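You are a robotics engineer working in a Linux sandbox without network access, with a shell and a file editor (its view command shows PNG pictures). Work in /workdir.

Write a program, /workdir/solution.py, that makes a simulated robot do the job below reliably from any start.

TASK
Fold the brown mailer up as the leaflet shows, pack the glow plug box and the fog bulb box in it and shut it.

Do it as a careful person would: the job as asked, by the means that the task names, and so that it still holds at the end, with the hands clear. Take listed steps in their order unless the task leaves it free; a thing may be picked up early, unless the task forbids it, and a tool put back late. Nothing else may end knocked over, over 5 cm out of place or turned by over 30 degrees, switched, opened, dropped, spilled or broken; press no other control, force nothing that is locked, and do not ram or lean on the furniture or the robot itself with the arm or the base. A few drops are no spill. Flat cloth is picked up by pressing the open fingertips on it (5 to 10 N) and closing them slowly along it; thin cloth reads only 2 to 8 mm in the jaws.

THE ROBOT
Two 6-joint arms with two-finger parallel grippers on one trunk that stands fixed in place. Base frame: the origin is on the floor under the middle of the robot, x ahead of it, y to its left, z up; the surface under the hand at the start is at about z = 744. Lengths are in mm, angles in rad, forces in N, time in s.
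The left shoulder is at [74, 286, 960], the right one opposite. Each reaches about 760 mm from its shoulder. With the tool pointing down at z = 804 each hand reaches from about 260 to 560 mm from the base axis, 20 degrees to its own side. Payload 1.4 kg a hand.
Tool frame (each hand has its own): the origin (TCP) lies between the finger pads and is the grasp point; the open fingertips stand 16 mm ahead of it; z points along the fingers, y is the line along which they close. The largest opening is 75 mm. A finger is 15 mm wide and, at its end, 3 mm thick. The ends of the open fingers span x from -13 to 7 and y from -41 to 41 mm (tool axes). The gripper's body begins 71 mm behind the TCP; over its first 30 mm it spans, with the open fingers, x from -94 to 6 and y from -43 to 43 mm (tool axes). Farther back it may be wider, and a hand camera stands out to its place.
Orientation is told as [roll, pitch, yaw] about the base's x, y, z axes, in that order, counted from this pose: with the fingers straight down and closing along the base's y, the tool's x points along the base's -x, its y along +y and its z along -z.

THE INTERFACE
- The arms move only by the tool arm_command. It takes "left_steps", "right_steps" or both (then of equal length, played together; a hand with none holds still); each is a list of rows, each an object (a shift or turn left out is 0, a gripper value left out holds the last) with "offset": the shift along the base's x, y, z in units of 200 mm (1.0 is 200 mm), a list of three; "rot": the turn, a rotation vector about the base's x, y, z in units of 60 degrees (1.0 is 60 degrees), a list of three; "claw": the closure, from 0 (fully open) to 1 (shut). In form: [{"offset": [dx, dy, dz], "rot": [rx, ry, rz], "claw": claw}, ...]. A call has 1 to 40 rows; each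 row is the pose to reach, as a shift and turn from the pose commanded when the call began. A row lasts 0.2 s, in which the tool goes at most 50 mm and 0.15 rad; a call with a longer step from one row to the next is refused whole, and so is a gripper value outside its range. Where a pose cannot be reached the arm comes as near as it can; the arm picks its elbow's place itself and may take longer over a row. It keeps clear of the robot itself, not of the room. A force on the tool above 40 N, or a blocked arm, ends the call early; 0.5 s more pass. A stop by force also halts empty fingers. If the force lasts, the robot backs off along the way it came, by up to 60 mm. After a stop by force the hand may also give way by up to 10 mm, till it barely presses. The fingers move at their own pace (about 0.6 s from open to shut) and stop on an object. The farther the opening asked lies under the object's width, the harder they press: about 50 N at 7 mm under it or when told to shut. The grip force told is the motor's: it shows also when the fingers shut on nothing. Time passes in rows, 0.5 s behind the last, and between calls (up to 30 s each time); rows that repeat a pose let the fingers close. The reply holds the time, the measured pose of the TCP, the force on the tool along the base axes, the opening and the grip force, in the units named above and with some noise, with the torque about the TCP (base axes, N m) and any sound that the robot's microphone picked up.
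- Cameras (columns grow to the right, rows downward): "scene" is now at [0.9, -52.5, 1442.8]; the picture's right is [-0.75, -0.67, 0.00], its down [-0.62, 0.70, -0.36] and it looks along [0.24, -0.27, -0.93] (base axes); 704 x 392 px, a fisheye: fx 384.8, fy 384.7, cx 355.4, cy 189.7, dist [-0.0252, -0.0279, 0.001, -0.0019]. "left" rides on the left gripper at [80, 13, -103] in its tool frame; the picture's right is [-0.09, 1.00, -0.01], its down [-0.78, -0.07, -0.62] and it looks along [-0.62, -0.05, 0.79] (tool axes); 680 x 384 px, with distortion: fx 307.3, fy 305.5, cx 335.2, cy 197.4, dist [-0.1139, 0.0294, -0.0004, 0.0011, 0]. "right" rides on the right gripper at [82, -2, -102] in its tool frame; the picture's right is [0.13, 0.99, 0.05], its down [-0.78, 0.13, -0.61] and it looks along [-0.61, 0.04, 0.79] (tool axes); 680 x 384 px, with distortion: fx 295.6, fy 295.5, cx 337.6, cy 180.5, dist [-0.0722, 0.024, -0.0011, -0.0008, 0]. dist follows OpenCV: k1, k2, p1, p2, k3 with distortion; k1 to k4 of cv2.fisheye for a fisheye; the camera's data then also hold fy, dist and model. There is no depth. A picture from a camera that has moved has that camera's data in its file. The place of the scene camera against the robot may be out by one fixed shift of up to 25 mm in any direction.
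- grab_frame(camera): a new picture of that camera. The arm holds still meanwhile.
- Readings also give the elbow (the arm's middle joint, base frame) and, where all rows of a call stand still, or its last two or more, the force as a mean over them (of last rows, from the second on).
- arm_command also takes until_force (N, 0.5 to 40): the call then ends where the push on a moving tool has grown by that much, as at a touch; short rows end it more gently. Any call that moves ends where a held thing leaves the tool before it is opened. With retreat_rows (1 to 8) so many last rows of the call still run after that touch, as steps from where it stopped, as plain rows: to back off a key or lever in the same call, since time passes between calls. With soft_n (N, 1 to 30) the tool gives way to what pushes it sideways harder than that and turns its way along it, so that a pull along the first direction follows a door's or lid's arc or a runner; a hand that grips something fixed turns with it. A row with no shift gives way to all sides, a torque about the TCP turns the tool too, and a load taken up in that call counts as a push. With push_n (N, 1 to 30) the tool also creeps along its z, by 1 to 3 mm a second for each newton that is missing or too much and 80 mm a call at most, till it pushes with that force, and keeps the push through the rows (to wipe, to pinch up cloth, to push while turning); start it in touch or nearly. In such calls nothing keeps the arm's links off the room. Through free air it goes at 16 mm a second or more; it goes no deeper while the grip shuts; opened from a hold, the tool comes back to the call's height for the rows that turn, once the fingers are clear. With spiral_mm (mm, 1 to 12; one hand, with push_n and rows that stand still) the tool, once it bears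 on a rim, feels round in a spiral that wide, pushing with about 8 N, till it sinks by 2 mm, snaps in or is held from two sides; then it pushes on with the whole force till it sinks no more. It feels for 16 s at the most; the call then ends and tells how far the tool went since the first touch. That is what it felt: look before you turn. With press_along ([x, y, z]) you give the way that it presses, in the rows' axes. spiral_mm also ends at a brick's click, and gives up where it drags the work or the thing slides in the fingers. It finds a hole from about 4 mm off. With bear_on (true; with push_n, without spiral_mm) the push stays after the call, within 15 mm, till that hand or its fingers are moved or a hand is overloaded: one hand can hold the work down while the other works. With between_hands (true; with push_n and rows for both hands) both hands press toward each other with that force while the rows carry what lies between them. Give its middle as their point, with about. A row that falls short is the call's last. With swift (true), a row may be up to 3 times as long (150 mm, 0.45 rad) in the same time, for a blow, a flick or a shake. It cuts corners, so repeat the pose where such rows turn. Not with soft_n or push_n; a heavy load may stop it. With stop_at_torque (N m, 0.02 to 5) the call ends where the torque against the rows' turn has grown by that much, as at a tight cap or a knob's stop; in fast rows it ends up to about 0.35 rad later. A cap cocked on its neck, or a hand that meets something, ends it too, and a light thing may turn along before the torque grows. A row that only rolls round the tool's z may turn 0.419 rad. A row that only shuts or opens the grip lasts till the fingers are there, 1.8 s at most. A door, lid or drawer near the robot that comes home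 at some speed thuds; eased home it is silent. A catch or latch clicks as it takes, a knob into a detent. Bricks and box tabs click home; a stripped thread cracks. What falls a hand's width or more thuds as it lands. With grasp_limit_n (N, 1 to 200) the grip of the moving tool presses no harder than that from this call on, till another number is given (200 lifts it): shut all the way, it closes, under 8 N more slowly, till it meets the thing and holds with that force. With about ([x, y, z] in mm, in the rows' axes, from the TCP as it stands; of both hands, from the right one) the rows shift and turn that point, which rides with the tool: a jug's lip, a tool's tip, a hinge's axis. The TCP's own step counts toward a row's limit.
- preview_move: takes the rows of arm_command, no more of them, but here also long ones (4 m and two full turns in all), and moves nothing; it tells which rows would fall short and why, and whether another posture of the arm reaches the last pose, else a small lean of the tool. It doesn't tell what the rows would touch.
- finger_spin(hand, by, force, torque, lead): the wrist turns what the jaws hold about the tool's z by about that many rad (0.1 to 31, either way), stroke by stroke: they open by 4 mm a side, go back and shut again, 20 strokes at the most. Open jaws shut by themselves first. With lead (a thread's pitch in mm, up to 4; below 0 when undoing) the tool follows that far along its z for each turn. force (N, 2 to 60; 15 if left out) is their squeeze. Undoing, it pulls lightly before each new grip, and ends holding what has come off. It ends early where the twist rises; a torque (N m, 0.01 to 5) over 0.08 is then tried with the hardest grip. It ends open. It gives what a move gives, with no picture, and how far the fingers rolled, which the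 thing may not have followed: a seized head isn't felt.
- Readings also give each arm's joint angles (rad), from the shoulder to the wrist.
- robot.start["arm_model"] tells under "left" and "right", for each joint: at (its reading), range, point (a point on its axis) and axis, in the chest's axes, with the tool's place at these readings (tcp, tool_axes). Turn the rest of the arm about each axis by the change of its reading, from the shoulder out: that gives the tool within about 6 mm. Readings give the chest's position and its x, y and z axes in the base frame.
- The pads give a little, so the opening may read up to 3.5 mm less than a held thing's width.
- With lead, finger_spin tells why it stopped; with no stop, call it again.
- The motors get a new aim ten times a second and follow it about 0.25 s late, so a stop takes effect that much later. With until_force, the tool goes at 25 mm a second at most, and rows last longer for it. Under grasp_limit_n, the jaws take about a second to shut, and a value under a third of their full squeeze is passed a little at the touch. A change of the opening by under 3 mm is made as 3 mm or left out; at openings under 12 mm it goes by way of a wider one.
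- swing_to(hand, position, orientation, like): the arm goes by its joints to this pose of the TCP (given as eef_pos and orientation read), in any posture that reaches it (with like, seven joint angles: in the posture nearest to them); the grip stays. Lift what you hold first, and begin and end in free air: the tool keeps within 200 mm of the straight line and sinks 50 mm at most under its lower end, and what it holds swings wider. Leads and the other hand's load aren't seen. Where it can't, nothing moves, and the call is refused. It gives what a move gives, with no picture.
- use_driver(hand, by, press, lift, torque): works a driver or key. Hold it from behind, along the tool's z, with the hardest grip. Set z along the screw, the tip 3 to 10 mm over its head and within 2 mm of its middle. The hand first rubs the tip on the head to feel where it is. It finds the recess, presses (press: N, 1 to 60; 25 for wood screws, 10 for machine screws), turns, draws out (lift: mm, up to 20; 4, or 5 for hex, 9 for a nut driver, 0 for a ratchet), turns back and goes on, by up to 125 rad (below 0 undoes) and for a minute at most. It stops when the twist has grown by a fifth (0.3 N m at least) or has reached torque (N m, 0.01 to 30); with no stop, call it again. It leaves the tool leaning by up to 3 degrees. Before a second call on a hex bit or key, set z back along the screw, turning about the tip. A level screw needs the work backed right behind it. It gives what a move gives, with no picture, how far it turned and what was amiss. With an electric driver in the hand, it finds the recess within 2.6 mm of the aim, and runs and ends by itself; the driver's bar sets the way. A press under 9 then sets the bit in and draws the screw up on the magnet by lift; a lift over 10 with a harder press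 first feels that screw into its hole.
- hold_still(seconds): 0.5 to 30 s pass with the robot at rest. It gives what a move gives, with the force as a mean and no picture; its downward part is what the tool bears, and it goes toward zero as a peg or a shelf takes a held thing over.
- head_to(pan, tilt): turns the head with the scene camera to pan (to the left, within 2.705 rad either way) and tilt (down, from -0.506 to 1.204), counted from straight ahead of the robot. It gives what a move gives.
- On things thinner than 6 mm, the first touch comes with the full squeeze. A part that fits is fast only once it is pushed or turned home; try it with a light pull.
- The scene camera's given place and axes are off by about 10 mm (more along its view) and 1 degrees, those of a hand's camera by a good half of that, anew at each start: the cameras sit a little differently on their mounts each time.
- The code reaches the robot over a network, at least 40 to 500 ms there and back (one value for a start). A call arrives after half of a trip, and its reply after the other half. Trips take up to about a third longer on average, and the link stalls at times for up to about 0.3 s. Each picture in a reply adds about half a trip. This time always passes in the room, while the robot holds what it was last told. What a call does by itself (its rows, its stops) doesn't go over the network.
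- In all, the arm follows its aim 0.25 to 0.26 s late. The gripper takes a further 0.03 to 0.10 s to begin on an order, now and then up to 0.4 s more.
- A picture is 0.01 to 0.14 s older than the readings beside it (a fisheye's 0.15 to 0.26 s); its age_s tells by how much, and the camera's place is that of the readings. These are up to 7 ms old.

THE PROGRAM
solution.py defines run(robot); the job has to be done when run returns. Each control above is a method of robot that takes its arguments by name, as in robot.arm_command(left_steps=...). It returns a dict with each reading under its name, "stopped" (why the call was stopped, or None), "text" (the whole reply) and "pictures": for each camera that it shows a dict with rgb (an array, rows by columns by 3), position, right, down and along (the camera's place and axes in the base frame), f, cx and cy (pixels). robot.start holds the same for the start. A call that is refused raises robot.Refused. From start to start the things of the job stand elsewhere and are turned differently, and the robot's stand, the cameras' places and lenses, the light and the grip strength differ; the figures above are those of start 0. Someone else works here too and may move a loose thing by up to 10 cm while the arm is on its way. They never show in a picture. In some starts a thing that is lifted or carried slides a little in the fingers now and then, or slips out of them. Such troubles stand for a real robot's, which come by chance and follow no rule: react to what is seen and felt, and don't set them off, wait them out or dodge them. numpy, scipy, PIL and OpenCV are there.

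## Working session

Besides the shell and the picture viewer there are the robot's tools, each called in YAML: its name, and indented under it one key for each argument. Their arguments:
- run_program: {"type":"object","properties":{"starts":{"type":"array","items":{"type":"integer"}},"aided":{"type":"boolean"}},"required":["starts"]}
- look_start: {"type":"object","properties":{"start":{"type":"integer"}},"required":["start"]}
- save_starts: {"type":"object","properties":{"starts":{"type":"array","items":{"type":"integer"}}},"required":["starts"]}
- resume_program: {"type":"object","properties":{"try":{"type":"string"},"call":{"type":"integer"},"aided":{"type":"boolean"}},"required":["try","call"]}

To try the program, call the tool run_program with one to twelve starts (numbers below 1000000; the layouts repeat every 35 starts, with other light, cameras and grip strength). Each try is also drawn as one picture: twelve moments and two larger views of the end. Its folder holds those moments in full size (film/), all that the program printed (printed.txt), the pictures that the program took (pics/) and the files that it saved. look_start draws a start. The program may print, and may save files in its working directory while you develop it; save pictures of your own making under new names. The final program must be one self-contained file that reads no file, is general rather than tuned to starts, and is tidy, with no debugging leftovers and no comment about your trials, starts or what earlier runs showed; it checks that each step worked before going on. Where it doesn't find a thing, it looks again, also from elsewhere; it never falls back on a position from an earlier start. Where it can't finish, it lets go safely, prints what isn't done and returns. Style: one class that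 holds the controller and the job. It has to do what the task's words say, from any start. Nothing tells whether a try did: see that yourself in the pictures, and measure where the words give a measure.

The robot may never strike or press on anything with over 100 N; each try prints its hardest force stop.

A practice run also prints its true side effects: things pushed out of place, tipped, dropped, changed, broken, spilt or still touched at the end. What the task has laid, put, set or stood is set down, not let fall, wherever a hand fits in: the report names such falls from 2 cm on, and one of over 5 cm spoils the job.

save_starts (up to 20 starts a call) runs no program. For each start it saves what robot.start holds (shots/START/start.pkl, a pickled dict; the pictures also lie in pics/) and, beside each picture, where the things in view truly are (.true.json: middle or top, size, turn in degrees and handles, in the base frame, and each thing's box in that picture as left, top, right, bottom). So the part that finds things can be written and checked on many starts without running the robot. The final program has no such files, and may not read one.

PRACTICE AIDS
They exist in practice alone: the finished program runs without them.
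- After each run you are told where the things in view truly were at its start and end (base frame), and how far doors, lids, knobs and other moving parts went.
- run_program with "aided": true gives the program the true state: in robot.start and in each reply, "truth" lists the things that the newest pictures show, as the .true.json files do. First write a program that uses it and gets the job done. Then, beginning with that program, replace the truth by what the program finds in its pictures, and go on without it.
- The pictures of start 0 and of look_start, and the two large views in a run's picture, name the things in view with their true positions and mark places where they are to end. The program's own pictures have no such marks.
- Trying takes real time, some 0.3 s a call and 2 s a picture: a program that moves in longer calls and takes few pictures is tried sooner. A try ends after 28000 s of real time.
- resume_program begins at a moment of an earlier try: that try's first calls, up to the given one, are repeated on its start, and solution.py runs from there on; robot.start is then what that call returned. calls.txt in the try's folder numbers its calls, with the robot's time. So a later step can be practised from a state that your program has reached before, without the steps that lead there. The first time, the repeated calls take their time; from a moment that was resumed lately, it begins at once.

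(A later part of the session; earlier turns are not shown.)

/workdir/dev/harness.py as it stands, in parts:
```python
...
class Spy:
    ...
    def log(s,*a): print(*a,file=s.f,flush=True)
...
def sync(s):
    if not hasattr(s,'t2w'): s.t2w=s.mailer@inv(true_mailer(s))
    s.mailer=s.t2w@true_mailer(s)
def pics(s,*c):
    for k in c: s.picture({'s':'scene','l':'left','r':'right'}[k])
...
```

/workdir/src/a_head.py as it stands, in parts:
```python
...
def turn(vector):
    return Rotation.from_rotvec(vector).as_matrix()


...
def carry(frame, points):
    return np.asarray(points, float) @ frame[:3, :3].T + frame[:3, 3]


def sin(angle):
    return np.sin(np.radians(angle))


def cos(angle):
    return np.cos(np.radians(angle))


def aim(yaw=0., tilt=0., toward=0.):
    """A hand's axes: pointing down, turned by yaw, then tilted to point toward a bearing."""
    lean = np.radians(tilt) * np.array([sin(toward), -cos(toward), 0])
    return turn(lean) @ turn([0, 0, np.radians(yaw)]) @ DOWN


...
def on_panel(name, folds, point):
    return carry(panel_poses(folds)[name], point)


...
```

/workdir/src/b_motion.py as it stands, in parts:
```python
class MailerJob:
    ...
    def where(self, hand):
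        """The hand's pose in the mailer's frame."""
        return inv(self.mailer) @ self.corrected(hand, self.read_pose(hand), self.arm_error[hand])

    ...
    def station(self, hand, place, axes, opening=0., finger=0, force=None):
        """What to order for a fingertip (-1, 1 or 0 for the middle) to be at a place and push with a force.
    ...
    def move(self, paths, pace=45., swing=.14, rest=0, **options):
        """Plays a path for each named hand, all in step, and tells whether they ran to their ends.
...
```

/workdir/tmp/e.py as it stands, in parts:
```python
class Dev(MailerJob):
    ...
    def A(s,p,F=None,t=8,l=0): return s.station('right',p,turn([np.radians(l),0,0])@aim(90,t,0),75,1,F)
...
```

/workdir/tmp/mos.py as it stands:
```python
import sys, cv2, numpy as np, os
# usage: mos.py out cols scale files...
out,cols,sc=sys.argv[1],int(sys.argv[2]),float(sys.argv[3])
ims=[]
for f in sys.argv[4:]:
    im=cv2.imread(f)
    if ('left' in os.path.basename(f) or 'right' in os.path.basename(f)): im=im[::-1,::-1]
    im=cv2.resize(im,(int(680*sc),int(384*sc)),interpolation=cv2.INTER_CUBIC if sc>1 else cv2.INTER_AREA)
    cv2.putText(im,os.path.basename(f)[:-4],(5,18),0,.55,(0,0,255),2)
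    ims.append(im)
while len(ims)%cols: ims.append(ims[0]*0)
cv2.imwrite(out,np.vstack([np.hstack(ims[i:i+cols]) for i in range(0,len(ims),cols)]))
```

```bash
cd /workdir && cat src/a_head.py src/b_motion.py
```

```text
"""Folds a flat mailer up, packs the glow plug box and the fog bulb box in it and shuts it.

Lengths are in mm and angles in degrees, except for joints and rotation vectors (rad). A pose is a
4 x 4 matrix; a hand's pose is that of the middle between its fingertips. The mailer's frame lies on
the table under the middle of its floor, with x toward the lid and y to the left.
"""
import cv2
import numpy as np
from scipy.ndimage import gaussian_filter1d, map_coordinates
from scipy.optimize import least_squares
from scipy.spatial.transform import Rotation

inv = np.linalg.inv
norm = np.linalg.norm

# ---------------------------------------------------------------------------------------- the robot
SIDE = {'left': 1, 'right': -1}
OTHER = {'left': 'right', 'right': 'left'}
DOWN = np.diag([-1., 1., -1.])
TIP_AHEAD = 16.                           # from the TCP to the fingertips
WRIST_TO_TIP = np.array([44, 0, 182.3])
UPPER_ARM, FOREARM, FOREARM_BEND, WRIST_DROP = 264., np.hypot(245, 60), np.arctan2(60, 245), 74.
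JOINT_LOW = np.array([-2.58, -1.536, .035, -1.536, -1.536, -2.059])
JOINT_HIGH = np.array([2.58, 2.059, 3.054, 1.536, 1.536, 2.059])
JOINT_STIFFNESS = np.array([250, 280, 280, 14, 11, 10]) * 1e3    # N mm a rad
OPEN = 75.
FINGER_CORNERS = np.array([[5.5, -38.7, 0], [5.5, 38.7, 0]])   # what a hand's camera sees foremost
# How far an arm's readings may be out: shift, turn, six joints, shift and turn of its camera.
ARM_DOUBT = np.r_[[6] * 3, [.012] * 3, .012, .006, .008, [.04] * 3, [6] * 3, [.01] * 3]

# --------------------------------------------------------------------------------------- the mailer
CARD = 3.                                 # thickness
# The left half of each panel on the flat blank: parent, hinge (axis across it, place), outline.
HALF_PANELS = {
    'floor': (None, None, [(-56.5, 0), (-56.5, 98), (56.5, 98), (56.5, 0)]),
    'front': ('floor', (0, -56.5), [(-98.5, 0), (-101.7, 7.8), (-109.5, 11), (-109.5, 95.5),
                                    (-56.5, 95.5), (-56.5, 0)]),
    'back': ('floor', (0, 56.5), [(56.5, 0), (56.5, 95.5), (109.5, 95.5), (109.5, 0)]),
    'lid': ('back', (0, 109.5), [(109.5, 0), (109.5, 88), (220, 88), (220, 0)]),
    'flap': ('lid', (0, 220), [(220, 0), (220, 83.2), (249, 83.2), (257, 79.5), (263.5, 73),
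                               (267, 64), (267, 0)]),
    'front ear': ('front', (1, 94.7), [(-108, 95), (-106, 123), (-92, 148.2), (-63.5, 148.2),
                                       (-59.5, 144), (-59.5, 95)]),
    'back ear': ('back', (1, 94.7), [(59.5, 95), (59.5, 144), (63.5, 148.2), (92, 148.2),
                                     (106, 123), (108, 95)]),
    'outer': ('floor', (1, 98), [(-58, 98), (-58, 151.5), (58, 151.5), (58, 98)]),
    'top': ('outer', (1, 151.5), [(-54, 151.5), (-53.7, 158), (53.7, 158), (54, 151.5)]),
    'inner': ('top', (1, 158), [(-53.7, 158), (-51, 209.7), (-40.5, 209.7), (-38.5, 212.5),
                                (-21, 212.5), (-19, 209.7), (19, 209.7), (21, 212.5), (38.5, 212.5),
                                (40.5, 209.7), (51, 209.7), (53.7, 158)]),
    'wing': ('lid', (1, 86.7), [(112.5, 87), (113.5, 95), (117, 102), (123.5, 110), (133, 117.3),
                                (144, 124), (158, 131.5), (197.5, 131.5), (212.5, 87)]),
}


class Failure(Exception):
    """A step could not be done."""


# ----------------------------------------------------------------------------------------- geometry
def turn(vector):
    return Rotation.from_rotvec(vector).as_matrix()


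def pose(place=(0, 0, 0), axes=np.eye(3), point=(0, 0, 0)):
    """The pose with these axes that has its own point at the place."""
    result = np.eye(4)
    result[:3, :3] = axes
    result[:3, 3] = np.asarray(place, float) - axes @ np.asarray(point, float)
    return result


def from_vector(vector):
    return pose(vector[:3], turn(vector[3:6]))


def to_vector(frame):
    return np.r_[frame[:3, 3], Rotation.from_matrix(frame[:3, :3]).as_rotvec()]


def flat_pose(x, y, z, yaw):
    return pose((x, y, z), turn([0, 0, np.radians(yaw)]))


def yaw_of(frame):
    return np.degrees(np.arctan2(frame[1, 0], frame[0, 0]))


def carry(frame, points):
    return np.asarray(points, float) @ frame[:3, :3].T + frame[:3, 3]


def sin(angle):
    return np.sin(np.radians(angle))


def cos(angle):
    return np.cos(np.radians(angle))


def aim(yaw=0., tilt=0., toward=0.):
    """A hand's axes: pointing down, turned by yaw, then tilted to point toward a bearing."""
    lean = np.radians(tilt) * np.array([sin(toward), -cos(toward), 0])
    return turn(lean) @ turn([0, 0, np.radians(yaw)]) @ DOWN


def between(start, end, share):
    twist = Rotation.from_matrix(end[:3, :3] @ start[:3, :3].T).as_rotvec()
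    return pose(start[:3, 3] + share * (end - start)[:3, 3], turn(share * twist) @ start[:3, :3])


def joints_for(hand, tip):
    """The joint angles for a pose, and their least room to a limit (below 0 if out of reach)."""
    axes = tip[:3, :3]
    wrist = tip[:3, 3] - axes @ WRIST_TO_TIP - [60, 300 * SIDE[hand], 960]
    bearing = np.arctan2(wrist[1], wrist[0])
    pitch, sway, roll = Rotation.from_matrix(turn([0, 0, -bearing]) @ axes @ DOWN).as_euler('YXZ')
    out = np.hypot(wrist[0], wrist[1]) - 20 + WRIST_DROP * np.sin(pitch)
    up = wrist[2] + WRIST_DROP * np.cos(pitch)
    stretch = (out ** 2 + up ** 2 - UPPER_ARM ** 2 - FOREARM ** 2) / (2 * UPPER_ARM * FOREARM)
    bend = np.arccos(np.clip(stretch, -1, 1))
    shoulder = np.arctan2(out, up) - np.arctan2(FOREARM * np.sin(bend), UPPER_ARM + FOREARM * np.cos(bend))
    elbow = bend + FOREARM_BEND
    joints = np.array([bearing, shoulder, elbow, pitch + np.pi - shoulder - elbow, sway, roll])
    room = min((joints - JOINT_LOW).min(), (JOINT_HIGH - joints).min(), bend - .15 - max(stretch - 1, 0))
    return joints, room


def pose_for(hand, joints):
    bearing, shoulder, elbow, wrist, sway, roll = joints
    pitch, forearm = shoulder + elbow + wrist - np.pi, shoulder + elbow - FOREARM_BEND
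    out = 20 + UPPER_ARM * np.sin(shoulder) + FOREARM * np.sin(forearm) - WRIST_DROP * np.sin(pitch)
    up = UPPER_ARM * np.cos(shoulder) + FOREARM * np.cos(forearm) - WRIST_DROP * np.cos(pitch)
    axes = turn([0, 0, bearing]) @ Rotation.from_euler('YXZ', [pitch, sway, roll]).as_matrix() @ DOWN
    place = (60 + out * np.cos(bearing), 300 * SIDE[hand] + out * np.sin(bearing), 960 + up)
    return pose(place, axes, -WRIST_TO_TIP)


def whole_panels():
    """name -> (parent, point on the hinge, axis that folds it up, outline running clockwise)"""
    panels = {}
    for name, (parent, hinge, half) in HALF_PANELS.items():
        left = np.array(half, float)
        right = left[::-1] * [1, -1]
        across, place = hinge or (0, 1)
        if across == 0:
            panels[name] = (parent, np.array([place, 0, CARD / 2]), np.array([0, -np.sign(place), 0]),
                            np.vstack([left, right[1:-1]]))
            continue
        for side, sign in SIDE.items():
            panels[f'{side} {name}'] = (parent if parent in panels else f'{side} {parent}',
                                        np.array([0, sign * place, CARD / 2]), np.array([sign, 0, 0]),
                                        left if sign > 0 else right)
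    return panels


PANELS = whole_panels()


def panel_poses(folds):
    """Where the points of each panel of the flat blank get to when the creases are at these angles."""
    poses = {None: np.eye(4)}
    for name, (parent, point, axis, _) in PANELS.items():
        poses[name] = poses[parent] @ pose(point, turn(np.radians(folds.get(name, 0)) * axis), point)
    return poses


def on_panel(name, folds, point):
    return carry(panel_poses(folds)[name], point)


def blank_rim(step=4.):
    """Points along the flat blank's upper edge and the outward direction at each."""
    outlines = [panel[3].astype(np.float32) for panel in PANELS.values()]
    rim = []
    for outline in outlines:
        for a, b in zip(outline, np.roll(outline, -1, 0)):
            count = int(norm(b - a) / step)
            out = np.array([a[1] - b[1], b[0] - a[0]]) / norm(b - a)
            for point in a + np.outer((np.arange(count) + .5) / max(count, 1), b - a):
                if all(cv2.pointPolygonTest(other, tuple(point + 5 * out), True) < -3 for other in outlines):
                    rim.append([*point, CARD, *out, 0])
    return np.hsplit(np.array(rim), 2)


RIM, RIM_OUT = blank_rim()


# ----------------------------------------------------------------------------------------- pictures
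def stated_camera(picture):
    axes = np.array([picture['right'], picture['down'], picture['along']]).T
    u, _, v = np.linalg.svd(axes)
    return pose(picture['position'], u @ v)


def project(picture, camera, points):
    """Pixels of points; NaN for those far outside the lens's field."""
    seen = carry(inv(camera), points)
    depth = np.where(np.hypot(seen[..., 0], seen[..., 1]) < 1.9 * seen[..., 2], seen[..., 2], np.nan)
    x, y, k = seen[..., 0] / depth, seen[..., 1] / depth, picture['dist']
    r2 = x * x + y * y + 1e-18
    if picture['model'] == 'fisheye':
        angle = np.arctan(np.sqrt(r2))
        scale = angle * np.polyval([*k[::-1], 1], angle ** 2) / np.sqrt(r2)
        x, y = x * scale, y * scale
    else:
        scale = np.polyval([k[4], k[1], k[0], 1], r2)
        x, y = (x * scale + 2 * k[2] * x * y + k[3] * (r2 + 2 * x * x),
                y * scale + 2 * k[3] * x * y + k[2] * (r2 + 2 * y * y))
    return np.stack([picture['f'] * x + picture['cx'], picture['fy'] * y + picture['cy']], -1)


def sample(image, pixels):
    pixels = np.nan_to_num(pixels, nan=-9.)
    return map_coordinates(image, [pixels[..., 1], pixels[..., 0]], order=1, cval=np.nan)


def warmth_and_light(picture):
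    """Per pixel, how far the colour leans from blue toward brown and yellow, and how bright it is."""
    rgb = cv2.GaussianBlur(picture['rgb'].astype(np.float32), (0, 0), .8)
    return np.log((rgb[..., 0] + .5 * rgb[..., 1] + 12) / (1.5 * rgb[..., 2] + 12)), rgb.mean(2)


def register_on_blank(picture, camera, reach=70):
    """Moves a camera (in the mailer's frame) till the flat blank's edge lies as in its picture.

    Gives the camera and the number of edge points that agree."""
    warmth, light = warmth_and_light(picture)
    inside, outside = (project(picture, camera, RIM + way * RIM_OUT) for way in (-25, 40))
    values = np.array([[sample(image, pixels) for image in (warmth, light)] for pixels in (inside, outside)])
    on, off = (part[:, np.isfinite(part[0])] for part in values)
    if on.shape[1] < 60:
        return camera, 0
    card = np.median(on[:, on[1] > .7 * np.percentile(on[1], 85)], 1)
    off = off[:, (off[1] > .35 * card[1]) & (off[0] < card[0] - .12)]
    if off.shape[1] < 20:
        return camera, 0
    table = np.median(off, 1)
    dark = cv2.morphologyEx(np.uint8(light < .55 * table[1]), cv2.MORPH_OPEN, np.ones((9, 9)))
    hidden = cv2.dilate(dark, np.ones((5, 5))) > 0
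    coarse = np.where(hidden, np.nan, 20. * (warmth > (card[0] + table[0]) / 2) * (light > .5 * card[1]))
    fine = np.where(hidden, np.nan, picture['rgb'] @ np.array([1, .3, -.6]))
    doubt, change = np.array([15, 15, 15, .08, .08, .08]), np.zeros(6)
    for span in [s for s in (70, 50, 35, 25, 15, 10, 6, 4, 3, 3) if s <= reach]:
        rough = span > 6
        view = camera @ from_vector(change * doubt)
        pixels = project(picture, view, RIM)
        along = project(picture, view, RIM + np.cross([0, 0, 1], RIM_OUT)) - pixels
        out = np.c_[-along[:, 1], along[:, 0]] / norm(along, axis=1)[:, None]
        steps = np.arange(-span - 4, span + 4.01, 1 if rough else .25)
        profiles = sample(coarse if rough else fine, pixels[:, None] + steps[:, None] * out[:, None])
        drop = np.nan_to_num(-gaussian_filter1d(profiles, 2 if rough else 3, order=1, truncate=2.5))
        drop[:, abs(steps) > span] = 0
        offset = steps[(drop * np.exp(-.5 * rough * (steps / span) ** 2)).argmax(1)]
        found = (drop.max(1) > 1.5) & (abs(offset) < span)
        slopes = np.array([((project(picture, view @ from_vector(1e-3 * doubt * unit), RIM) - pixels) * out)
                           .sum(1)[found] / 1e-3 for unit in np.eye(6)]).T
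        step, misses = robust_step(np.nan_to_num(slopes), offset[found], change, max(span / 6, .5), 6 if rough else 1)
        change += step
    return camera @ from_vector(change * doubt), int((abs(misses) < 1).sum())


def robust_step(slopes, offsets, change, scale, redundancy=1.):
    """One step of a fit that ignores stray offsets and draws the change toward zero."""
    step = np.zeros(len(change))
    for width in (3, 3, 3, 1, 1, 1, 1, 1):
        weighted = slopes.T / (1 + ((offsets - slopes @ step) / (scale * width)) ** 2) / (scale ** 2 * redundancy)
        step = np.linalg.solve(weighted @ slopes + np.eye(len(change)), weighted @ offsets - change)
    return step, offsets - slopes @ step


def find_fingertip(brightest, near):
    """The foremost pixel of the dark finger near a pixel; the fingers point up in the picture."""
    size, zoom = 80, 4
    patch = cv2.getRectSubPix(brightest, (size, size), tuple(near))
    patch = cv2.resize(patch, None, fx=zoom, fy=zoom, interpolation=cv2.INTER_CUBIC)
    dark = np.uint8(patch < (np.percentile(patch, 2) + np.percentile(patch, 55)) / 2)
    labels = cv2.connectedComponents(cv2.morphologyEx(dark, cv2.MORPH_OPEN, np.ones((5, 5))))[1]
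    rows, columns = np.nonzero(labels == 1 + np.bincount(labels[-1], minlength=2)[1:].argmax())
    tip = np.array([columns[rows < rows.min() + zoom].mean(), rows.min() - .5])
    return near + (tip + .5) / zoom - size / 2


class MailerJob:
    """The controller of the two arms and the job that they do."""

    def __init__(self, robot):
        self.robot = robot
        self.reading = robot.start
        self.arm_error = {hand: np.zeros(len(ARM_DOUBT)) for hand in SIDE}
        self.mount = {hand: inv(self.read_pose(hand)) @ stated_camera(robot.start['pictures'][hand])
                      for hand in SIDE}
        self.ordered = {hand: self.read_pose(hand) for hand in SIDE}
        self.opening = {hand: OPEN for hand in SIDE}
        self.mailer = pose((400, 0, 742))     # till it is seen, a frame over the table to move the hands in
        self.folds = {}
        self.scene_camera = None

    # ------------------------------------------------------------------------------------- motion
    def read_pose(self, hand):
        axes = Rotation.from_euler('xyz', self.reading[hand + '_orientation']).as_matrix() @ DOWN
        return pose(self.reading[hand + '_eef_pos'], axes, (0, 0, -TIP_AHEAD))

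    @staticmethod
    def corrected(hand, read, error):
        """Where a hand truly is when it reads this pose."""
        tip = pose_for(hand, joints_for(hand, read)[0] + error[6:12])
        return pose(tip[:3, 3] + error[:3], turn(error[3:6]) @ tip[:3, :3])

    def as_read(self, hand, tip):
        """What a hand reads when it is at this pose in the mailer's frame, and its joints' room."""
        error, tip = self.arm_error[hand], self.mailer @ tip
        joints, room = joints_for(hand, pose(tip[:3, 3] - error[:3], turn(-error[3:6]) @ tip[:3, :3]))
        read = pose_for(hand, joints - error[6:12])
        return read, min(room + .06, joints_for(hand, read)[1])

    def where(self, hand):
        """The hand's pose in the mailer's frame."""
        return inv(self.mailer) @ self.corrected(hand, self.read_pose(hand), self.arm_error[hand])

    def goal(self, hand):
        """The pose last ordered, in the mailer's frame."""
        return inv(self.mailer) @ self.corrected(hand, self.ordered[hand], self.arm_error[hand])

    def station(self, hand, place, axes, opening=0., finger=0, force=None):
        """What to order for a fingertip (-1, 1 or 0 for the middle) to be at a place and push with a force.

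        The place's height is that of the tip's lowest corner. The joints are springs, so the force
        comes from ordering them beyond the place."""
        point = np.array([-1.5, finger * opening / 2, 0])
        faces = (0, 3 * finger) if finger else (-opening / 2 - 3, opening / 2 + 3)
        lowest = min(axes[2] @ (x, y, 0) for x in (-8, 8) for y in faces)
        tip = pose(np.subtract(place, (0, 0, lowest)), axes, point)
        if force is None:
            return tip, opening
        joints = joints_for(hand, self.mailer @ tip)[0]
        places = np.array([carry(pose_for(hand, joints + nudge), point) for nudge in 1e-4 * np.eye(7, 6)])
        torques = (places[:6] - places[6]) / 1e-4 @ self.mailer[:3, :3] @ force
        return inv(self.mailer) @ pose_for(hand, joints + torques / JOINT_STIFFNESS), opening

    def move(self, paths, pace=45., swing=.14, rest=0, **options):
        """Plays a path for each named hand, all in step, and tells whether they ran to their ends.

        A path is a list of stations in the mailer's frame: poses, or pairs of pose and opening.
        A row goes pace mm and swing rad at most; rest rows of standing still follow."""
        rows = {hand: [(self.goal(hand), self.opening[hand])] for hand in paths}
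        for stations in zip(*paths.values()):
            legs, count = {}, 1
            for hand, station in zip(paths, stations):
                start, was = rows[hand][-1]
                end, opening = station if isinstance(station, tuple) else (station, was)
                step = to_vector(inv(start) @ end)
                count = max(count, int(np.ceil(max(norm(step[:3]) / pace, norm(step[3:]) / swing) - 1e-6)))
                legs[hand] = start, end, was, opening
            for hand, (start, end, was, opening) in legs.items():
                rows[hand] += [(between(start, end, share), was + share * (opening - was))
                               for share in np.arange(1, count + 1) / count]
        rows = {hand: [(self.as_read(hand, tip)[0], opening) for tip, opening in path[1:] + path[-1:] * rest]
                for hand, path in rows.items()}
        length = len(next(iter(rows.values())))
        return all(self.play({hand: path[first:first + 40] for hand, path in rows.items()}, options)
                   for first in range(0, length, 40))

    def play(self, rows, options):
        """One call of the arms."""
        steps = {}
        for hand, path in rows.items():
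            start = self.ordered[hand]
            steps[hand + '_steps'] = [
                {'offset': ((read - start)[:3, 3] - TIP_AHEAD * (read - start)[:3, 2]).dot(1 / 200).tolist(),
                 'rot': (to_vector(read @ inv(start))[3:] / np.radians(60)).tolist(),
                 'claw': float(np.clip(1 - opening / OPEN, 0, 1))} for read, opening in path]
        self.reading = self.robot.arm_command(**steps, **options)
        whole = not self.reading['stopped'] and 'out of reach' not in self.reading['text']
        for hand, path in rows.items():
            now = self.read_pose(hand), min(self.reading[hand + '_gripper_width'], OPEN)
            self.ordered[hand], self.opening[hand] = path[-1] if whole else now
        return whole

    def shift(self, hand, by, **options):
        return self.move({hand: [pose(by) @ self.goal(hand)]}, **options)

    def in_room(self, place, axes):
        """A pose given in the robot's base frame, in the mailer's frame."""
        return inv(self.mailer) @ pose(place, axes)

    def park(self, *hands):
        """Takes hands out of the head camera's view of the table."""
        self.move({hand: [(self.in_room((230, 400 * SIDE[hand], 960), aim(30 * SIDE[hand])), OPEN)]
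                   for hand in hands or SIDE})
```

```bash
cd /workdir && cat src/c_calib.py dev/harness.py dev/build.py tmp/e.py tmp/show.sh
```

```text
    # -------------------------------------------------------------- the flat blank as a yardstick
    def picture(self, camera):
        return self.robot.grab_frame(camera=camera)['pictures'][camera]

    def top_view(self, picture, image, cell, height):
        """An image of the head camera laid out on a level plane: rows along x from 0, columns along y from -800."""
        x, y = np.mgrid[0:1000:cell, -800:800:cell]
        return sample(image, project(picture, self.scene_camera, np.stack([x, y, 0 * x + height], -1)))

    def search_blank(self, picture):
        """The flat blank's rough pose in a picture of the head camera, or None."""
        cell, half, height = 5, 60, self.mailer[2, 3]
        warmth, light = (self.top_view(picture, image, cell, height) for image in warmth_and_light(picture))
        middle = np.s_[60:140, 80:240]
        warmth = warmth - np.nanpercentile(warmth[middle], 35)
        card = np.float32((warmth > .15) & (warmth < .8) & (light > np.nanpercentile(light[middle], 45)))
        card, best = np.pad(card, half), (.6, None)
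        for yaw in range(0, 360, 3):
            shape = np.zeros((2 * half + 1, 2 * half + 1), np.float32)
            for *_, outline in PANELS.values():
                corners = outline @ flat_pose(0, 0, 0, yaw)[:2, :2].T / cell + half
                cv2.fillPoly(shape, [np.int32(np.round(16 * corners[:, ::-1]))], 1, shift=4)
            scores = cv2.matchTemplate(card, 2 * shape - cv2.dilate(shape, np.ones((9, 9))), cv2.TM_CCORR)
            row, column = np.unravel_index(scores.argmax(), scores.shape)
            if scores.max() / shape.sum() > best[0]:
                best = scores.max() / shape.sum(), flat_pose(row * cell, column * cell - 800, height, yaw)
        return best[1]

    def find_blank(self):
        """Turns the head till it has the flat blank in view."""
        self.park()
        for pan, tilt in ((0, 1.03), (.3, 1.03), (-.3, 1.03), (0, .8)):
            self.reading = self.robot.head_to(pan=pan, tilt=tilt)
            picture = self.picture('scene')
            self.scene_camera = stated_camera(picture)
            found = self.search_blank(picture)
            if found is not None:
                self.mailer = found
                return
        raise Failure('the flat mailer is nowhere to be seen')

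    def calibrate(self):
        """Looks at the blank from many sides and works out the errors of both arms and all cameras."""
        views = [((330, 130, 130), 0, 0, 0), ((340, 130, 70), 10, 28, 10), ((430, 170, 100), -10, 25, -70),
                 ((400, 200, 60), -10, 45, -80), ((480, 170, 100), -70, 22, -45), ((420, 160, 110), -120, 8, -110),
                 ((390, 230, 80), -90, 20, -90), ((340, 160, 80), -50, 0, 0)]
        middle = carry(self.mailer, (50, 0, 0))
        shift = np.array([np.clip(middle[0] - 450, -70, 20), np.clip(middle[1], -70, 70), middle[2]])
        shots = {hand: [] for hand in SIDE}
        for place, yaw, tilt, toward in views:
            self.move({hand: [self.in_room(shift + np.multiply(place, (1, sign, 1)), aim(sign * yaw, tilt, sign * toward))]
                       for hand, sign in SIDE.items()}, rest=1)
            for hand in SIDE:
                shots[hand].append(self.picture(hand))
        sights, tips = {}, {}
        for hand, pictures in shots.items():
            fits = [register_on_blank(picture, inv(self.mailer) @ stated_camera(picture)) for picture in pictures]
            sights[hand] = [(stated_camera(picture) @ inv(self.mount[hand]), camera)
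                            for picture, (camera, agreeing) in zip(pictures, fits) if agreeing > 80]
            brightest = np.float32(np.max([picture['rgb'][..., 0] for picture in pictures], 0))
            tips[hand] = [find_fingertip(brightest, near)
                          for near in project(pictures[0], self.mount[hand], FINGER_CORNERS)]
        if min(map(len, sights.values())) < 5:
            return False

        def unpack(x):
            return self.mailer @ flat_pose(*x[:4]), dict(zip(SIDE, x[4:].reshape(2, -1) * ARM_DOUBT))

        def misses(x):
            mailer, errors = unpack(x)
            result = []
            for hand, error in errors.items():
                mount = self.mount[hand] @ from_vector(error[12:])
                result += list((project(shots[hand][0], mount, FINGER_CORNERS) - tips[hand]).ravel() / .4)
                for read, camera in sights[hand]:
                    miss = to_vector(mount @ inv(mailer @ camera) @ self.corrected(hand, read, error))
                    result += list(miss / [.7, .7, .7, .003, .003, .003])
            return np.r_[x[4:], result]

        fit = least_squares(misses, np.zeros(4 + 2 * len(ARM_DOUBT)), loss='soft_l1', f_scale=2.5, max_nfev=25)
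        self.mailer, self.arm_error = unpack(fit.x)
        camera, agreeing = self.overview()
        self.scene_camera = self.mailer @ camera
        return agreeing > 200 and np.percentile(abs(fit.fun), 90) < 3

    def overview(self):
        self.park()
        return register_on_blank(self.picture('scene'), inv(self.mailer) @ self.scene_camera, 25)


# ======================= development harness =======================
import pickle, base64, zlib, copy, traceback, time
np.set_printoptions(precision=1,suppress=True,linewidth=220)
SHORT={'front wall':'F','back wall':'B','lid':'L','tuck flap':'T'}
class Spy:
    def __init__(s,robot):
        s.r=robot; s.start=robot.start; s.Refused=robot.Refused; s.n=N0; s.f=open('log.txt','w'); s.T={}; s.rec=[]; s.states={}; s.job=None; s.fresh=[]; s.take(robot.start)
    def log(s,*a): print(*a,file=s.f,flush=True)
    def take(s,r):
        s.fresh=[]
        for t in r.get('truth',[]) or []:
            k=t['name'].replace('brown mailer','').strip() or 'M'; s.T[k]=t; s.fresh.append(k)
    def ang(s):
        o=''
        if 'M' in s.fresh:
            m=s.T['M']; d=carry(inv(s.job.mailer),m['centre'])-[0,0,1.5]; o='M(%.0f %.0f %.0f|%.0f/%d) '%(*d,(m['yaw']+90-yaw_of(s.job.mailer)+90)%180-90,m['tilt'])
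        return o+' '.join(SHORT.get(k,''.join(w[0] for w in k.split()))+'=%.0f'%s.T[k]['now'] for k in sorted(s.fresh) if abs(s.T[k].get('now',0))>1.5 and (SHOW is None or any(w in k for w in SHOW)))
    def save(s):
        if s.job is not None: s.states[s.n]=pickle.dumps({k:v for k,v in s.job.__dict__.items() if k not in('robot','reading')})
    def __getattr__(s,name):
        fn=getattr(s.r,name)
        def call(**kw):
            s.save(); r=fn(**kw); s.n+=1; s.take(r); j=s.job
            s.rec.append(dict({k:v for k,v in r.items() if k!='pictures'},n=s.n,call=name,cam=kw.get('camera')))
            if name=='arm_command':
                j.reading=r; o=[]
                for h in SIDE:
                    if h+'_steps' in kw:
                        st=kw[h+'_steps'][-1]; a=j.ordered[h]; R=turn(np.array(st['rot'])*np.radians(60))@a[:3,:3]
                        g=inv(j.mailer)@j.corrected(h,pose(a[:3,3]-16*a[:3,2]+200*np.array(st['offset']),R,(0,0,-16)),j.arm_error[h])
                        o.append('%s(%.0f %.0f %.0f) e(%.1f %.1f %.1f) F(%.0f %.0f %.0f) w%.0f'%(h[0],*g[:3,3],*(j.where(h)-g)[:3,3],*r[h+'_wrist_force'],r[h+'_gripper_width']))
                ex=[l[:150] for l in r['text'].split('\n') if not l.startswith(('left_','right_','chest','head','time_s','left joints','right joints','taken','stops so far'))]
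                s.log(s.n,*o,s.ang(),*(['!!']+ex if ex else []))
            return r
        return call
def run(robot):
    spy=Spy(robot)
    if STATE:
        j=Dev.__new__(Dev); j.__dict__.update(pickle.loads(zlib.decompress(base64.b85decode(STATE)))); j.robot=spy; j.reading=robot.start
    else: j=Dev(spy)
    spy.job=j
    global log; log=spy.log
    try: j.main()
    except Exception: spy.log(traceback.format_exc()[-900:])
    finally:
        spy.save(); spy.log('t=',j.reading.get('time_s')); pickle.dump((spy.rec,spy.states),open('rec.pkl','wb'))
SHOW=None
def true_mailer(s):
    T=s.robot.T; piv={'front wall':-56.5,'back wall':56.5,'left outer wall':98j,'right outer wall':-98j}
    a=[complex(*T['M']['centre'][:2])]; b=[0]; th=[]
    for k in piv:
        if k in s.robot.fresh: a.append(complex(*T[k]['pivot'][:2])); b.append(piv[k]); th.append(complex(*T[k]['axis'][:2])*1j/piv[k]*abs(piv[k]))
    a=np.array(a);b=np.array(b); t=np.angle(((a-a.mean())*np.conj(b-b.mean())).sum()/1e4+np.mean(th)); c=a.mean()-b.mean()*np.exp(1j*t)
    return flat_pose(c.real,c.imag,0,np.degrees(t))
def sync(s):
    if not hasattr(s,'t2w'): s.t2w=s.mailer@inv(true_mailer(s))
    s.mailer=s.t2w@true_mailer(s)
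def pics(s,*c):
    for k in c: s.picture({'s':'scene','l':'left','r':'right'}[k])
MailerJob.sync=sync; MailerJob.pics=pics
# build.py exp.py [try call]  -> solution.py with harness
import sys,glob,pickle,zlib,base64
src=''.join(open(f).read() for f in sorted(glob.glob('/workdir/src/[a-y]_*.py')))
st,n0='',0
if len(sys.argv)>2:
    n0=int(sys.argv[3]); st=base64.b85encode(zlib.compress(pickle.load(open(f'/workdir/runs/{sys.argv[2]}/rec.pkl','rb'))[1][n0])).decode()
open('/workdir/solution.py','w').write(src+open('/workdir/dev/harness.py').read()+f'STATE={st!r}\nN0={n0}\n'+open(sys.argv[1]).read())
import py_compile; py_compile.compile('/workdir/solution.py',doraise=True)
class Dev(MailerJob):
    def HOLD(s,z,F=None): return s.station('left',(18,28,z),aim(-10,25,-90),force=F)
    def A(s,p,F=None,t=8,l=0): return s.station('right',p,turn([np.radians(l),0,0])@aim(90,t,0),75,1,F)
    def PUSH(s,th,k=1):
        r=np.interp(th,[30,60],[53,42]); F=np.array([np.interp(th,[0,30,60,90,140],[8,7,5,5,4]),0,np.interp(th,[0,10,60,90,140],[0,2,2,0,-4])])*k
        return s.A(on_panel('front',{'front':th},(-56.5-r,-76,0)),F,np.interp(th,[10,50],[8,22]),np.interp(th,[50,100],[0,18]))
    def main(s):
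        h='right'; s.sync()
        s.move({h:[s.A((-114,-76,20))],'left':[s.HOLD(25)]},rest=2)
        s.move({h:[s.A((-114,-76,0)),s.A((-114,-76,0),(0,0,-4))],'left':[s.HOLD(2),s.HOLD(2,(0,0,-25))]},pace=8,rest=1)
        s.move({h:[s.A((-109.5,-76,0),(9,0,-2))]},pace=6); s.pics('r')
        for a,b in ((0,10),(10,25),(25,45),(45,70),(70,100),(100,125),(125,140),(140,150),(150,160)):
            s.move({h:[s.PUSH(t) for t in np.linspace(a,b,5)[1:]]},pace=6); log('   A',carry(s.where(h),(-1.5,37.5,0)))
            if s.robot.T['front wall']['now']>137: break
            if b>20 and s.robot.T['front wall']['now']<b/3: return s.pics('r')
        s.pics('r')
        s.move({h:[s.PUSH(t,.5) for t in np.arange(b,45,-6)]},pace=6)
        for k in range(2):
            s.move({h:[s.PUSH(t) for t in np.linspace(50,b,10)]},pace=12)
            s.move({h:[s.PUSH(t,.5) for t in np.arange(b,45,-6)]},pace=6)
# show.sh npics [cols scale]
cd /workdir; D=$(ls -dt runs/* | head -1); echo $D; cut -c1-230 $D/log.txt; [ "${1:-0}" -gt 0 ] && python3 tmp/mos.py tmp/a.png ${2:-2} ${3:-1} $(ls $D/pics/*.png | tail -n $1); tail -3 $D/printed.txt
```

```bash
cd /workdir && ls runs; sh tmp/show.sh 0; cat tmp/col.py tmp/rk.py; cat shots/10/pics/*scene*.true.json | head -c 5000
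```

```text
002_start1
004_start10
005_start10
006_start10
007_start10
008_start10
009_start10
010_start10
011_start10
012_start10
013_start10
013_start16
013_start7
013_start9
014_start10
014_start16
015_start10
016_start10
017_start10
018_start10
019_start10
020_start10
021_start10
022_start10
023_start10
runs/023_start10
64 l(17 28 27) e(-0.5 0.3 1.2) F(-4 1 1) w0 r(-77 -77 26) e(-2.2 -0.9 0.1) F(-2 -1 1) w75 M(-8 -4 2|0/0) 
65 l(15 65 -29) e(-3.4 -31.8 27.6) F(2 0 29) w0 r(-77 -76 4) e(-1.7 -0.9 2.3) F(-1 -0 8) w74 M(-8 -4 2|0/0) 
66 r(-35 -69 15) e(-31.3 -8.6 -6.8) F(-9 -1 2) w75 M(-6 -3 2|1/0) 
68 r(-39 -71 24) e(-26.1 -6.1 -10.0) F(-7 -1 -3) w75 M(-6 -3 2|1/0) F=6
   A [-102.5  -75.7    8. ]
69 r(-39 -72 43) e(-2.4 -1.1 -2.6) F(2 2 -0) w75 M(-6 -3 2|1/0) 
   A [-77.2 -71.9  27.6]
t= 113.8
from rk import *
import re
from scipy.spatial import cKDTree
def box(x,y,z,st=7):
    g=np.stack(np.meshgrid(*[np.linspace(a,b,max(2,int(abs(b-a)/st)+1)) for a,b in(x,y,z)]),-1).reshape(-1,3); return g
def cyl(c,r,z):
    return np.array([[c[0]+r*cos(a),c[1]+r*sin(a),k] for a in range(0,360,20) for k in np.arange(z[0],z[1],7)])
def parts(w):
    f=[]
    for z in np.arange(0,88,5):
        x0=np.interp(z,[0,20,40,60,75,82],[-10,-18,-32,-52,-75,-94]); t=np.interp(z,[0,20,40,60,80],[2.5,7,15,22,24])
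        for sg in(1,-1): f.append(box((x0,7),(sg*w/2,sg*(w/2+t)),(-z,-z)))
    return dict(finger=np.vstack(f),body=box((-94,6),(-43,43),(-87,-117)),wrist=cyl((-44,0),30,(-215,-117)),cam=box((68,100),(-15,15),(-112,-145)))
PT={w:parts(w) for w in(0,75)}
def world(h,T,w):
    d={k:carry(T,v) for k,v in PT[0 if w<30 else 75].items()}; q=joints_for(h,T)[0]; W=T[:3,3]-T[:3,:3]@WRIST_TO_TIP
    d['j5']=carry(pose(W,turn([0,0,q[0]])@turn([0,q[1]+q[2]+q[3]-np.pi,0])),box((-25,80),(-30,30),(-28,100),10)); return d
def dist(L,R,wl,wr):
    a=world('left',L,wl);b=world('right',R,wr); tr={k:cKDTree(v) for k,v in b.items()}
    return min((round(tr[kb].query(a[ka])[0].min()),ka,kb) for ka in a for kb in b)
if __name__=='__main__':
    out=pickle.load(open('runs/018_start10/col.pkl','rb')); G={}
    for path,w,t in out:
        m=[int(x) for x in re.findall(r'row (\d+): the arm would meet the other',t)]
        if not m: continue
        k=min(m)-1
        if k<1: continue
        d,a,b=dist(path['left'][k-1],path['right'][k-1],w,w); G.setdefault((w,*sorted([a,b])),[]).append(d)
    for k in sorted(G): print(k,sorted(G[k]))
import sys; sys.path[:0]=['/workdir','/workdir/dev']
from solution import *
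def room(h,p,R,X=390,pt=(0,0,0)): return round(joints_for(h,pose((X,0,742))@pose(p,aim(*R),pt))[1],2)
{"time_s": 0.0, "things": [{"name": "brown mailer", "centre": [429.0, -73.0, 749.0], "size": [196.0, 113.0, 3.0], "yaw": -90.0, "tilt": 0, "foot_top_z": [748.0, 751.0], "box": [310, 350, 417, 408]}, {"name": "glow plug box", "centre": [341.0, -331.0, 760.0], "size": [99.0, 45.0, 24.0], "yaw": 115.0, "tilt": 0, "foot_top_z": [748.0, 772.0], "box": [465, 378, 519, 418]}, {"name": "brown mailer inside", "top": [433.0, -73.0, 751.0], "size": [152.0, 86.0], "yaw": -90.0}, {"name": "fog bulb box", "centre": [407.0, 386.0, 761.0], "size": [72.0, 37.0, 27.0], "yaw": -118.0, "tilt": 0, "foot_top_z": [748.0, 774.0], "box": [122, 366, 163, 402]}, {"name": "brown mailer right front ear", "centre": [348.0, -193.0, 749.0], "handles": [[352.0, -213.0, 749.0]], "moves": "turns", "axis": [-1.0, 0.0, 0.0], "pivot": [346.0, -169.0, 749.0], "now": -0.0, "shut_open": [90.0, 0.0], "box": [410, 393, 443, 420]}, {"name": "brown mailer left front ear", "centre": [347.0, 46.0, 749.0], "handles": [[351.0, 66.0, 749.0]], "moves": "turns", "axis": [1.0, 0.0, 0.0], "pivot": [345.0, 21.0, 749.0], "now": -0.0, "shut_open": [90.0, 0.0], "box": [286, 407, 316, 431]}, {"name": "brown mailer right outer wall", "centre": [430.0, -198.0, 749.0], "moves": "turns", "axis": [-1.0, 0.0, 0.0], "pivot": [430.0, -172.0, 749.0], "now": -0.0, "shut_open": [90.0, 0.0], "box": [401, 345, 445, 398]}, {"name": "brown mailer right wall top", "centre": [430.0, -228.0, 749.0], "moves": "turns", "axis": [-1.0, 0.0, 0.0], "pivot": [430.0, -225.0, 749.0], "now": 0.0, "shut_open": [90.0, 0.0], "box": [431, 359, 445, 392]}, {"name": "brown mailer right inner wall", "centre": [430.0, -258.0, 749.0], "handles": [[430.0, -276.0, 749.0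]], "moves": "turns", "axis": [-1.0, 0.0, 0.0], "pivot": [430.0, -232.0, 749.0], "now": 0.0, "shut_open": [90.0, 0.0], "box": [433, 343, 471, 392]}, {"name": "brown mailer left inner wall", "centre": [429.0, 111.0, 749.0], "handles": [[429.0, 129.0, 749.0]], "moves": "turns", "axis": [1.0, 0.0, 0.0], "pivot": [429.0, 85.0, 749.0], "now": 0.0, "shut_open": [90.0, 0.0], "box": [250, 361, 282, 408]}, {"name": "brown mailer left wall top", "centre": [429.0, 81.0, 749.0], "moves": "turns", "axis": [1.0, 0.0, 0.0], "pivot": [429.0, 78.0, 749.0], "now": 0.0, "shut_open": [90.0, 0.0]}, {"name": "brown mailer left outer wall", "centre": [429.0, 52.0, 749.0], "moves": "turns", "axis": [1.0, 0.0, 0.0], "pivot": [429.0, 25.0, 749.0], "now": -0.0, "shut_open": [90.0, 0.0], "box": [282, 358, 312, 411]}, {"name": "brown mailer front wall", "centre": [347.0, -74.0, 749.0], "moves": "turns", "axis": [0.0, 1.0, 0.0], "pivot": [373.0, -74.0, 749.0], "now": 0.0, "shut_open": [90.0, 0.0], "box": [313, 397, 418, 431]}, {"name": "brown mailer right back ear", "centre": [511.0, -193.0, 749.0], "handles": [[508.0, -213.0, 749.0]], "moves": "turns", "axis": [-1.0, 0.0, 0.0], "pivot": [513.0, -168.0, 749.0], "now": 0.0, "shut_open": [90.0, 0.0], "box": [398, 330, 423, 349]}, {"name": "brown mailer left back ear", "centre": [511.0, 46.0, 749.0], "handles": [[507.0, 66.0, 749.0]], "moves": "turns", "axis": [1.0, 0.0, 0.0], "pivot": [513.0, 22.0, 749.0], "now": 0.0, "shut_open": [90.0, 0.0], "box": [289, 339, 312, 359]}, {"name": "brown mailer back wall", "centre": [512.0, -73.0, 749.0], "moves": "turns", "axis": [0.0, -1.0, 0.0], "pivot": [486.0, -73.0, 749.0], "now": -0.0, "shut_open": [90.0, 0.0], "box": [309, 329, 404, 359]}]}
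```

View /workdir/start0/pics/000_scene.png

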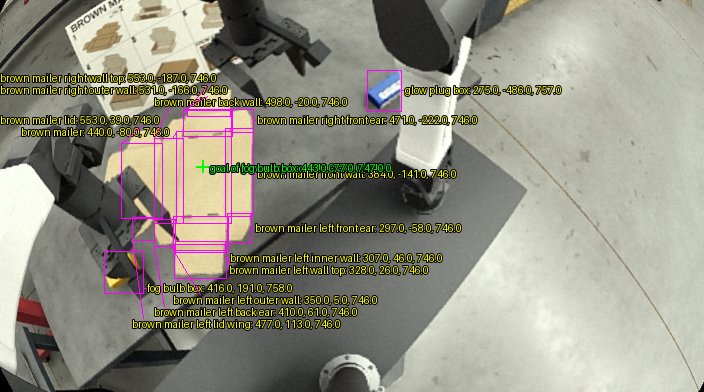

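View /workdir/tmp/a.png

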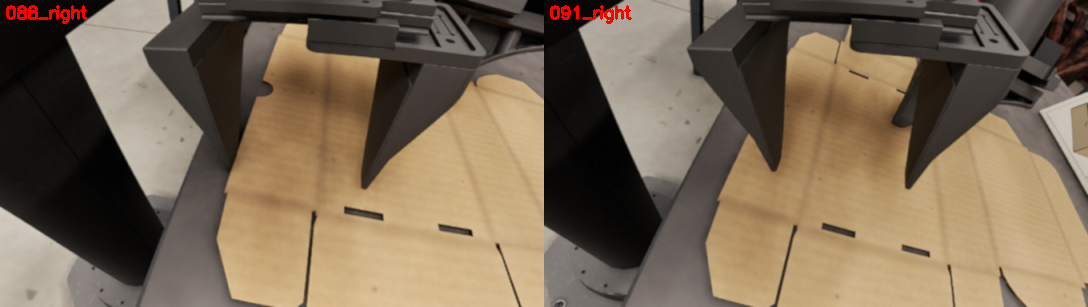

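```bash
cd /workdir && ls runs/023_start10 runs/023_start10/film; ls runs/002_start1; python3 -c "import mujoco; print(mujoco.__version__)"; cat tmp/mos.py
```

```text
runs/023_start10:
calls.txt
film
film.png
log.txt
pics
printed.txt
rec.pkl
solution.py

runs/023_start10/film:
00_101s.png
01_101s.png
02_101s.png
03_101s.png
04_101s.png
05_108s.png
06_108s.png
07_114s.png
08_114s.png
09_114s.png
10_114s.png
11_114s.png
pics
3.10.0
import sys, cv2, numpy as np, os
# usage: mos.py out cols scale files...
out,cols,sc=sys.argv[1],int(sys.argv[2]),float(sys.argv[3])
ims=[]
for f in sys.argv[4:]:
    im=cv2.imread(f)
    if ('left' in os.path.basename(f) or 'right' in os.path.basename(f)): im=im[::-1,::-1]
    im=cv2.resize(im,(int(680*sc),int(384*sc)),interpolation=cv2.INTER_CUBIC if sc>1 else cv2.INTER_AREA)
    cv2.putText(im,os.path.basename(f)[:-4],(5,18),0,.55,(0,0,255),2)
    ims.append(im)
while len(ims)%cols: ims.append(ims[0]*0)
cv2.imwrite(out,np.vstack([np.hstack(ims[i:i+cols]) for i in range(0,len(ims),cols)]))
```

```bash
cd /workdir && python3 - <<'E'
s=open('tmp/e.py').read()
s=s.replace("s.move({h:[s.A((-109.5,-76,0),(9,0,-2))]},pace=6); s.pics('r')","s.move({h:[s.A((-109.5,-76,0),(13,0,-8)),s.A((-109.5,-76,0),(9,0,-6))]},pace=8); log('   A',carry(s.where(h),(-1.5,37.5,0)))")
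s=s.replace("[0,2,2,0,-4]","[-3,0,2,0,-4]")
open('tmp/e.py','w').write(s)
E
python3 dev/build.py tmp/e.py 015_start10 63
```

```text
(no output)
```

resume_program:
  try: "015_start10"
  call: 63
  aided: true

```text
start 10: the program ran to its end; ended at 115 s after 6 calls; force stops 0; side effects: pk mailer is still touched; picture: runs/024_start10/film.png
truly, at the start (base frame, mm): brown mailer middle [429.0, -73.0, 749.0], turned -90.0 degrees; glow plug box middle [341.0, -331.0, 760.0], turned 115.0 degrees; brown mailer inside top [433.0, -73.0, 751.0], turned -90.0 degrees; fog bulb box middle [407.0, 386.0, 761.0], turned -118.0 degrees; brown mailer right front ear middle [348.0, -193.0, 749.0], turned to -0.0 degrees (shut 90.0, open 0.0); brown mailer left front ear middle [347.0, 46.0, 749.0], turned to -0.0 degrees (shut 90.0, open 0.0); brown mailer right outer wall middle [430.0, -198.0, 749.0], turned to -0.0 degrees (shut 90.0, open 0.0); brown mailer right wall top middle [430.0, -228.0, 749.0], turned to 0.0 degrees (shut 90.0, open 0.0); brown mailer right inner wall middle [430.0, -258.0, 749.0], turned to 0.0 degrees (shut 90.0, open 0.0); brown mailer left inner wall middle [429.0, 111.0, 749.0], turned to 0.0 degrees (shut 90.0, open 0.0); brown mailer left wall top middle [429.0, 81.0, 749.0], turned to 0.0 degrees (shut 90.0, open 0.0); brown mailer left outer wall middle [429.0, 52.0, 749.0], turned to -0.0 degrees (shut 90.0, open 0.0); brown mailer front wall middle [347.0, -74.0, 749.0], turned to 0.0 degrees (shut 90.0, open 0.0); brown mailer right back ear middle [511.0, -193.0, 749.0], turned to 0.0 degrees (shut 90.0, open 0.0); brown mailer left back ear middle [511.0, 46.0, 749.0], turned to 0.0 degrees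 (shut 90.0, open 0.0); brown mailer back wall middle [512.0, -73.0, 749.0], turned to -0.0 degrees (shut 90.0, open 0.0)
truly, at the end (base frame, mm): brown mailer middle [394.0, -10.0, 749.0], turned -92.0 degrees; glow plug box middle [341.0, -331.0, 760.0], turned 115.0 degrees; brown mailer inside top [398.0, -10.0, 751.0], turned -92.0 degrees; fog bulb box middle [407.0, 386.0, 761.0], turned -118.0 degrees; brown mailer right front ear middle [309.0, -127.0, 749.0], turned to 0.0 degrees (shut 90.0, open 0.0); brown mailer back wall middle [478.0, -12.0, 749.0], turned to 0.0 degrees (shut 90.0, open 0.0); brown mailer right outer wall middle [391.0, -135.0, 749.0], turned to 0.1 degrees (shut 90.0, open 0.0); brown mailer left outer wall middle [398.0, 115.0, 749.0], turned to 0.1 degrees (shut 90.0, open 0.0); brown mailer front wall middle [312.0, -7.0, 749.0], turned to 0.4 degrees (shut 90.0, open 0.0); brown mailer left back ear middle [480.0, 107.0, 749.0], turned to 0.1 degrees (shut 90.0, open 0.0); brown mailer left wall top middle [399.0, 145.0, 749.0], turned to 0.4 degrees (shut 90.0, open 0.0); brown mailer left front ear middle [316.0, 112.0, 750.0], turned to 0.1 degrees (shut 90.0, open 0.0); brown mailer right inner wall middle [389.0, -194.0, 749.0], turned to -0.0 degrees (shut 90.0, open 0.0); brown mailer left inner wall middle [400.0, 174.0, 750.0], turned to 0.0 degrees (shut 90.0, open 0.0); brown mailer right back ear middle [472.0, -132.0, 749.0], turned to 0.1 degrees (shut 90.0, open 0.0); brown mailer lid middle [559.0, -15.0, 749.0], turned to -0.0 degrees (shut 90.0, open 0.0)
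truly, parts that move: brown mailer right front ear turns from 90 (shut) to 0 (open) degrees: -0 at the start, -0 to -0 on the way, 0 at the end; brown mailer left front ear turns from 90 (shut) to 0 (open) degrees: -0 at the start, -0 to 0.1 on the way, 0.1 at the end; brown mailer right outer wall turns from 90 (shut) to 0 (open) degrees: -0 at the start, -0 to 0.1 on the way, 0.1 at the end; brown mailer right wall top turns from 90 (shut) to 0 (open) degrees: 0 at the start, 0 to 0.1 on the way, 0.1 at the end; brown mailer right inner wall turns from 90 (shut) to 0 (open) degrees: 0 at the start, 0 to 0 on the way, -0 at the end; brown mailer left inner wall turns from 90 (shut) to 0 (open) degrees: 0 at the start, 0 to 0 on the way, 0 at the end; brown mailer left wall top turns from 90 (shut) to 0 (open) degrees: 0 at the start, 0 to 0.4 on the way, 0.4 at the end; brown mailer left outer wall turns from 90 (shut) to 0 (open) degrees: -0 at the start, -0 to 0.1 on the way, 0.1 at the end
```

```bash
cd /workdir && sh tmp/show.sh 0
```

```text
runs/024_start10
64 l(17 28 27) e(-0.5 0.3 1.2) F(-4 1 1) w0 r(-77 -77 26) e(-2.2 -0.9 0.1) F(-2 -1 1) w75 M(-8 -4 2|0/0) 
65 l(15 65 -29) e(-3.4 -31.8 27.6) F(2 0 29) w0 r(-77 -76 4) e(-1.7 -0.9 2.3) F(-1 -0 8) w74 M(-8 -4 2|0/0) 
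66 r(-35 -67 13) e(-28.0 -10.9 -4.6) F(-8 -1 8) w75 M(-4 -3 2|2/0) 
   A [-100.2  -77.1    1.2]
67 r(-40 -71 23) e(-23.3 -7.8 -9.6) F(-6 -0 -4) w75 M(-4 -3 2|2/0) F=5
   A [-99.8 -77.1   6.9]
68 r(-40 -72 42) e(-2.2 -1.2 -2.8) F(2 2 -1) w75 M(-4 -3 2|2/0) 
   A [-77.6 -71.8  26.5]
t= 114.2
```

```bash
cd /workdir
cat > tmp/e.py <<'E'
class Dev(MailerJob):
    def HOLD(s,z,F=None): return s.station('left',(-25,25,z),aim(-10,25,-90),force=F)
    def A(s,p,F=None,t=8,w=30,pitch=0): return s.station('right',p,turn([0,-np.radians(pitch),0])@aim(0,t,90),w,-1,F)
    def E(s,th,F,dz=0,**k): return s.A(on_panel('right front ear',{'right front ear':th},(-80,-148.2,0))-[0,0,dz],F,**k)
    def main(s):
        h='right'; s.sync()
        def pr(): log('   A',carry(s.where(h),(-1.5,-s.opening[h]/2,0)))
        s.move({h:[s.A((-80,-156,20))],'left':[s.HOLD(25)]},rest=2)
        s.move({h:[s.A((-80,-156,0)),s.A((-80,-156,0),(0,0,-4))],'left':[s.HOLD(2),s.HOLD(2,(0,0,-25))]},pace=8,rest=1); pr()
        s.move({h:[s.E(0,(0,8,-4)),s.E(0,(0,6,-3))]},pace=8); pr()
        for th in (10,20,35,50):
            s.move({h:[s.E(th,5*np.array([0,cos(th),-sin(th)]))]},pace=6); pr()
        s.pics('r')
        s.move({h:[s.E(35,(0,2,-1)),s.E(25,(0,-4,0)),s.A((-80,-152,5))]},pace=6); pr()
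        s.move({h:[s.E(t,(0,2*cos(t),0),15,t=15) for t in (22,35,50,65,80)]},pace=8); pr()
        s.pics('r')
E
python3 dev/build.py tmp/e.py 015_start10 63
```

```text
(no output)
```

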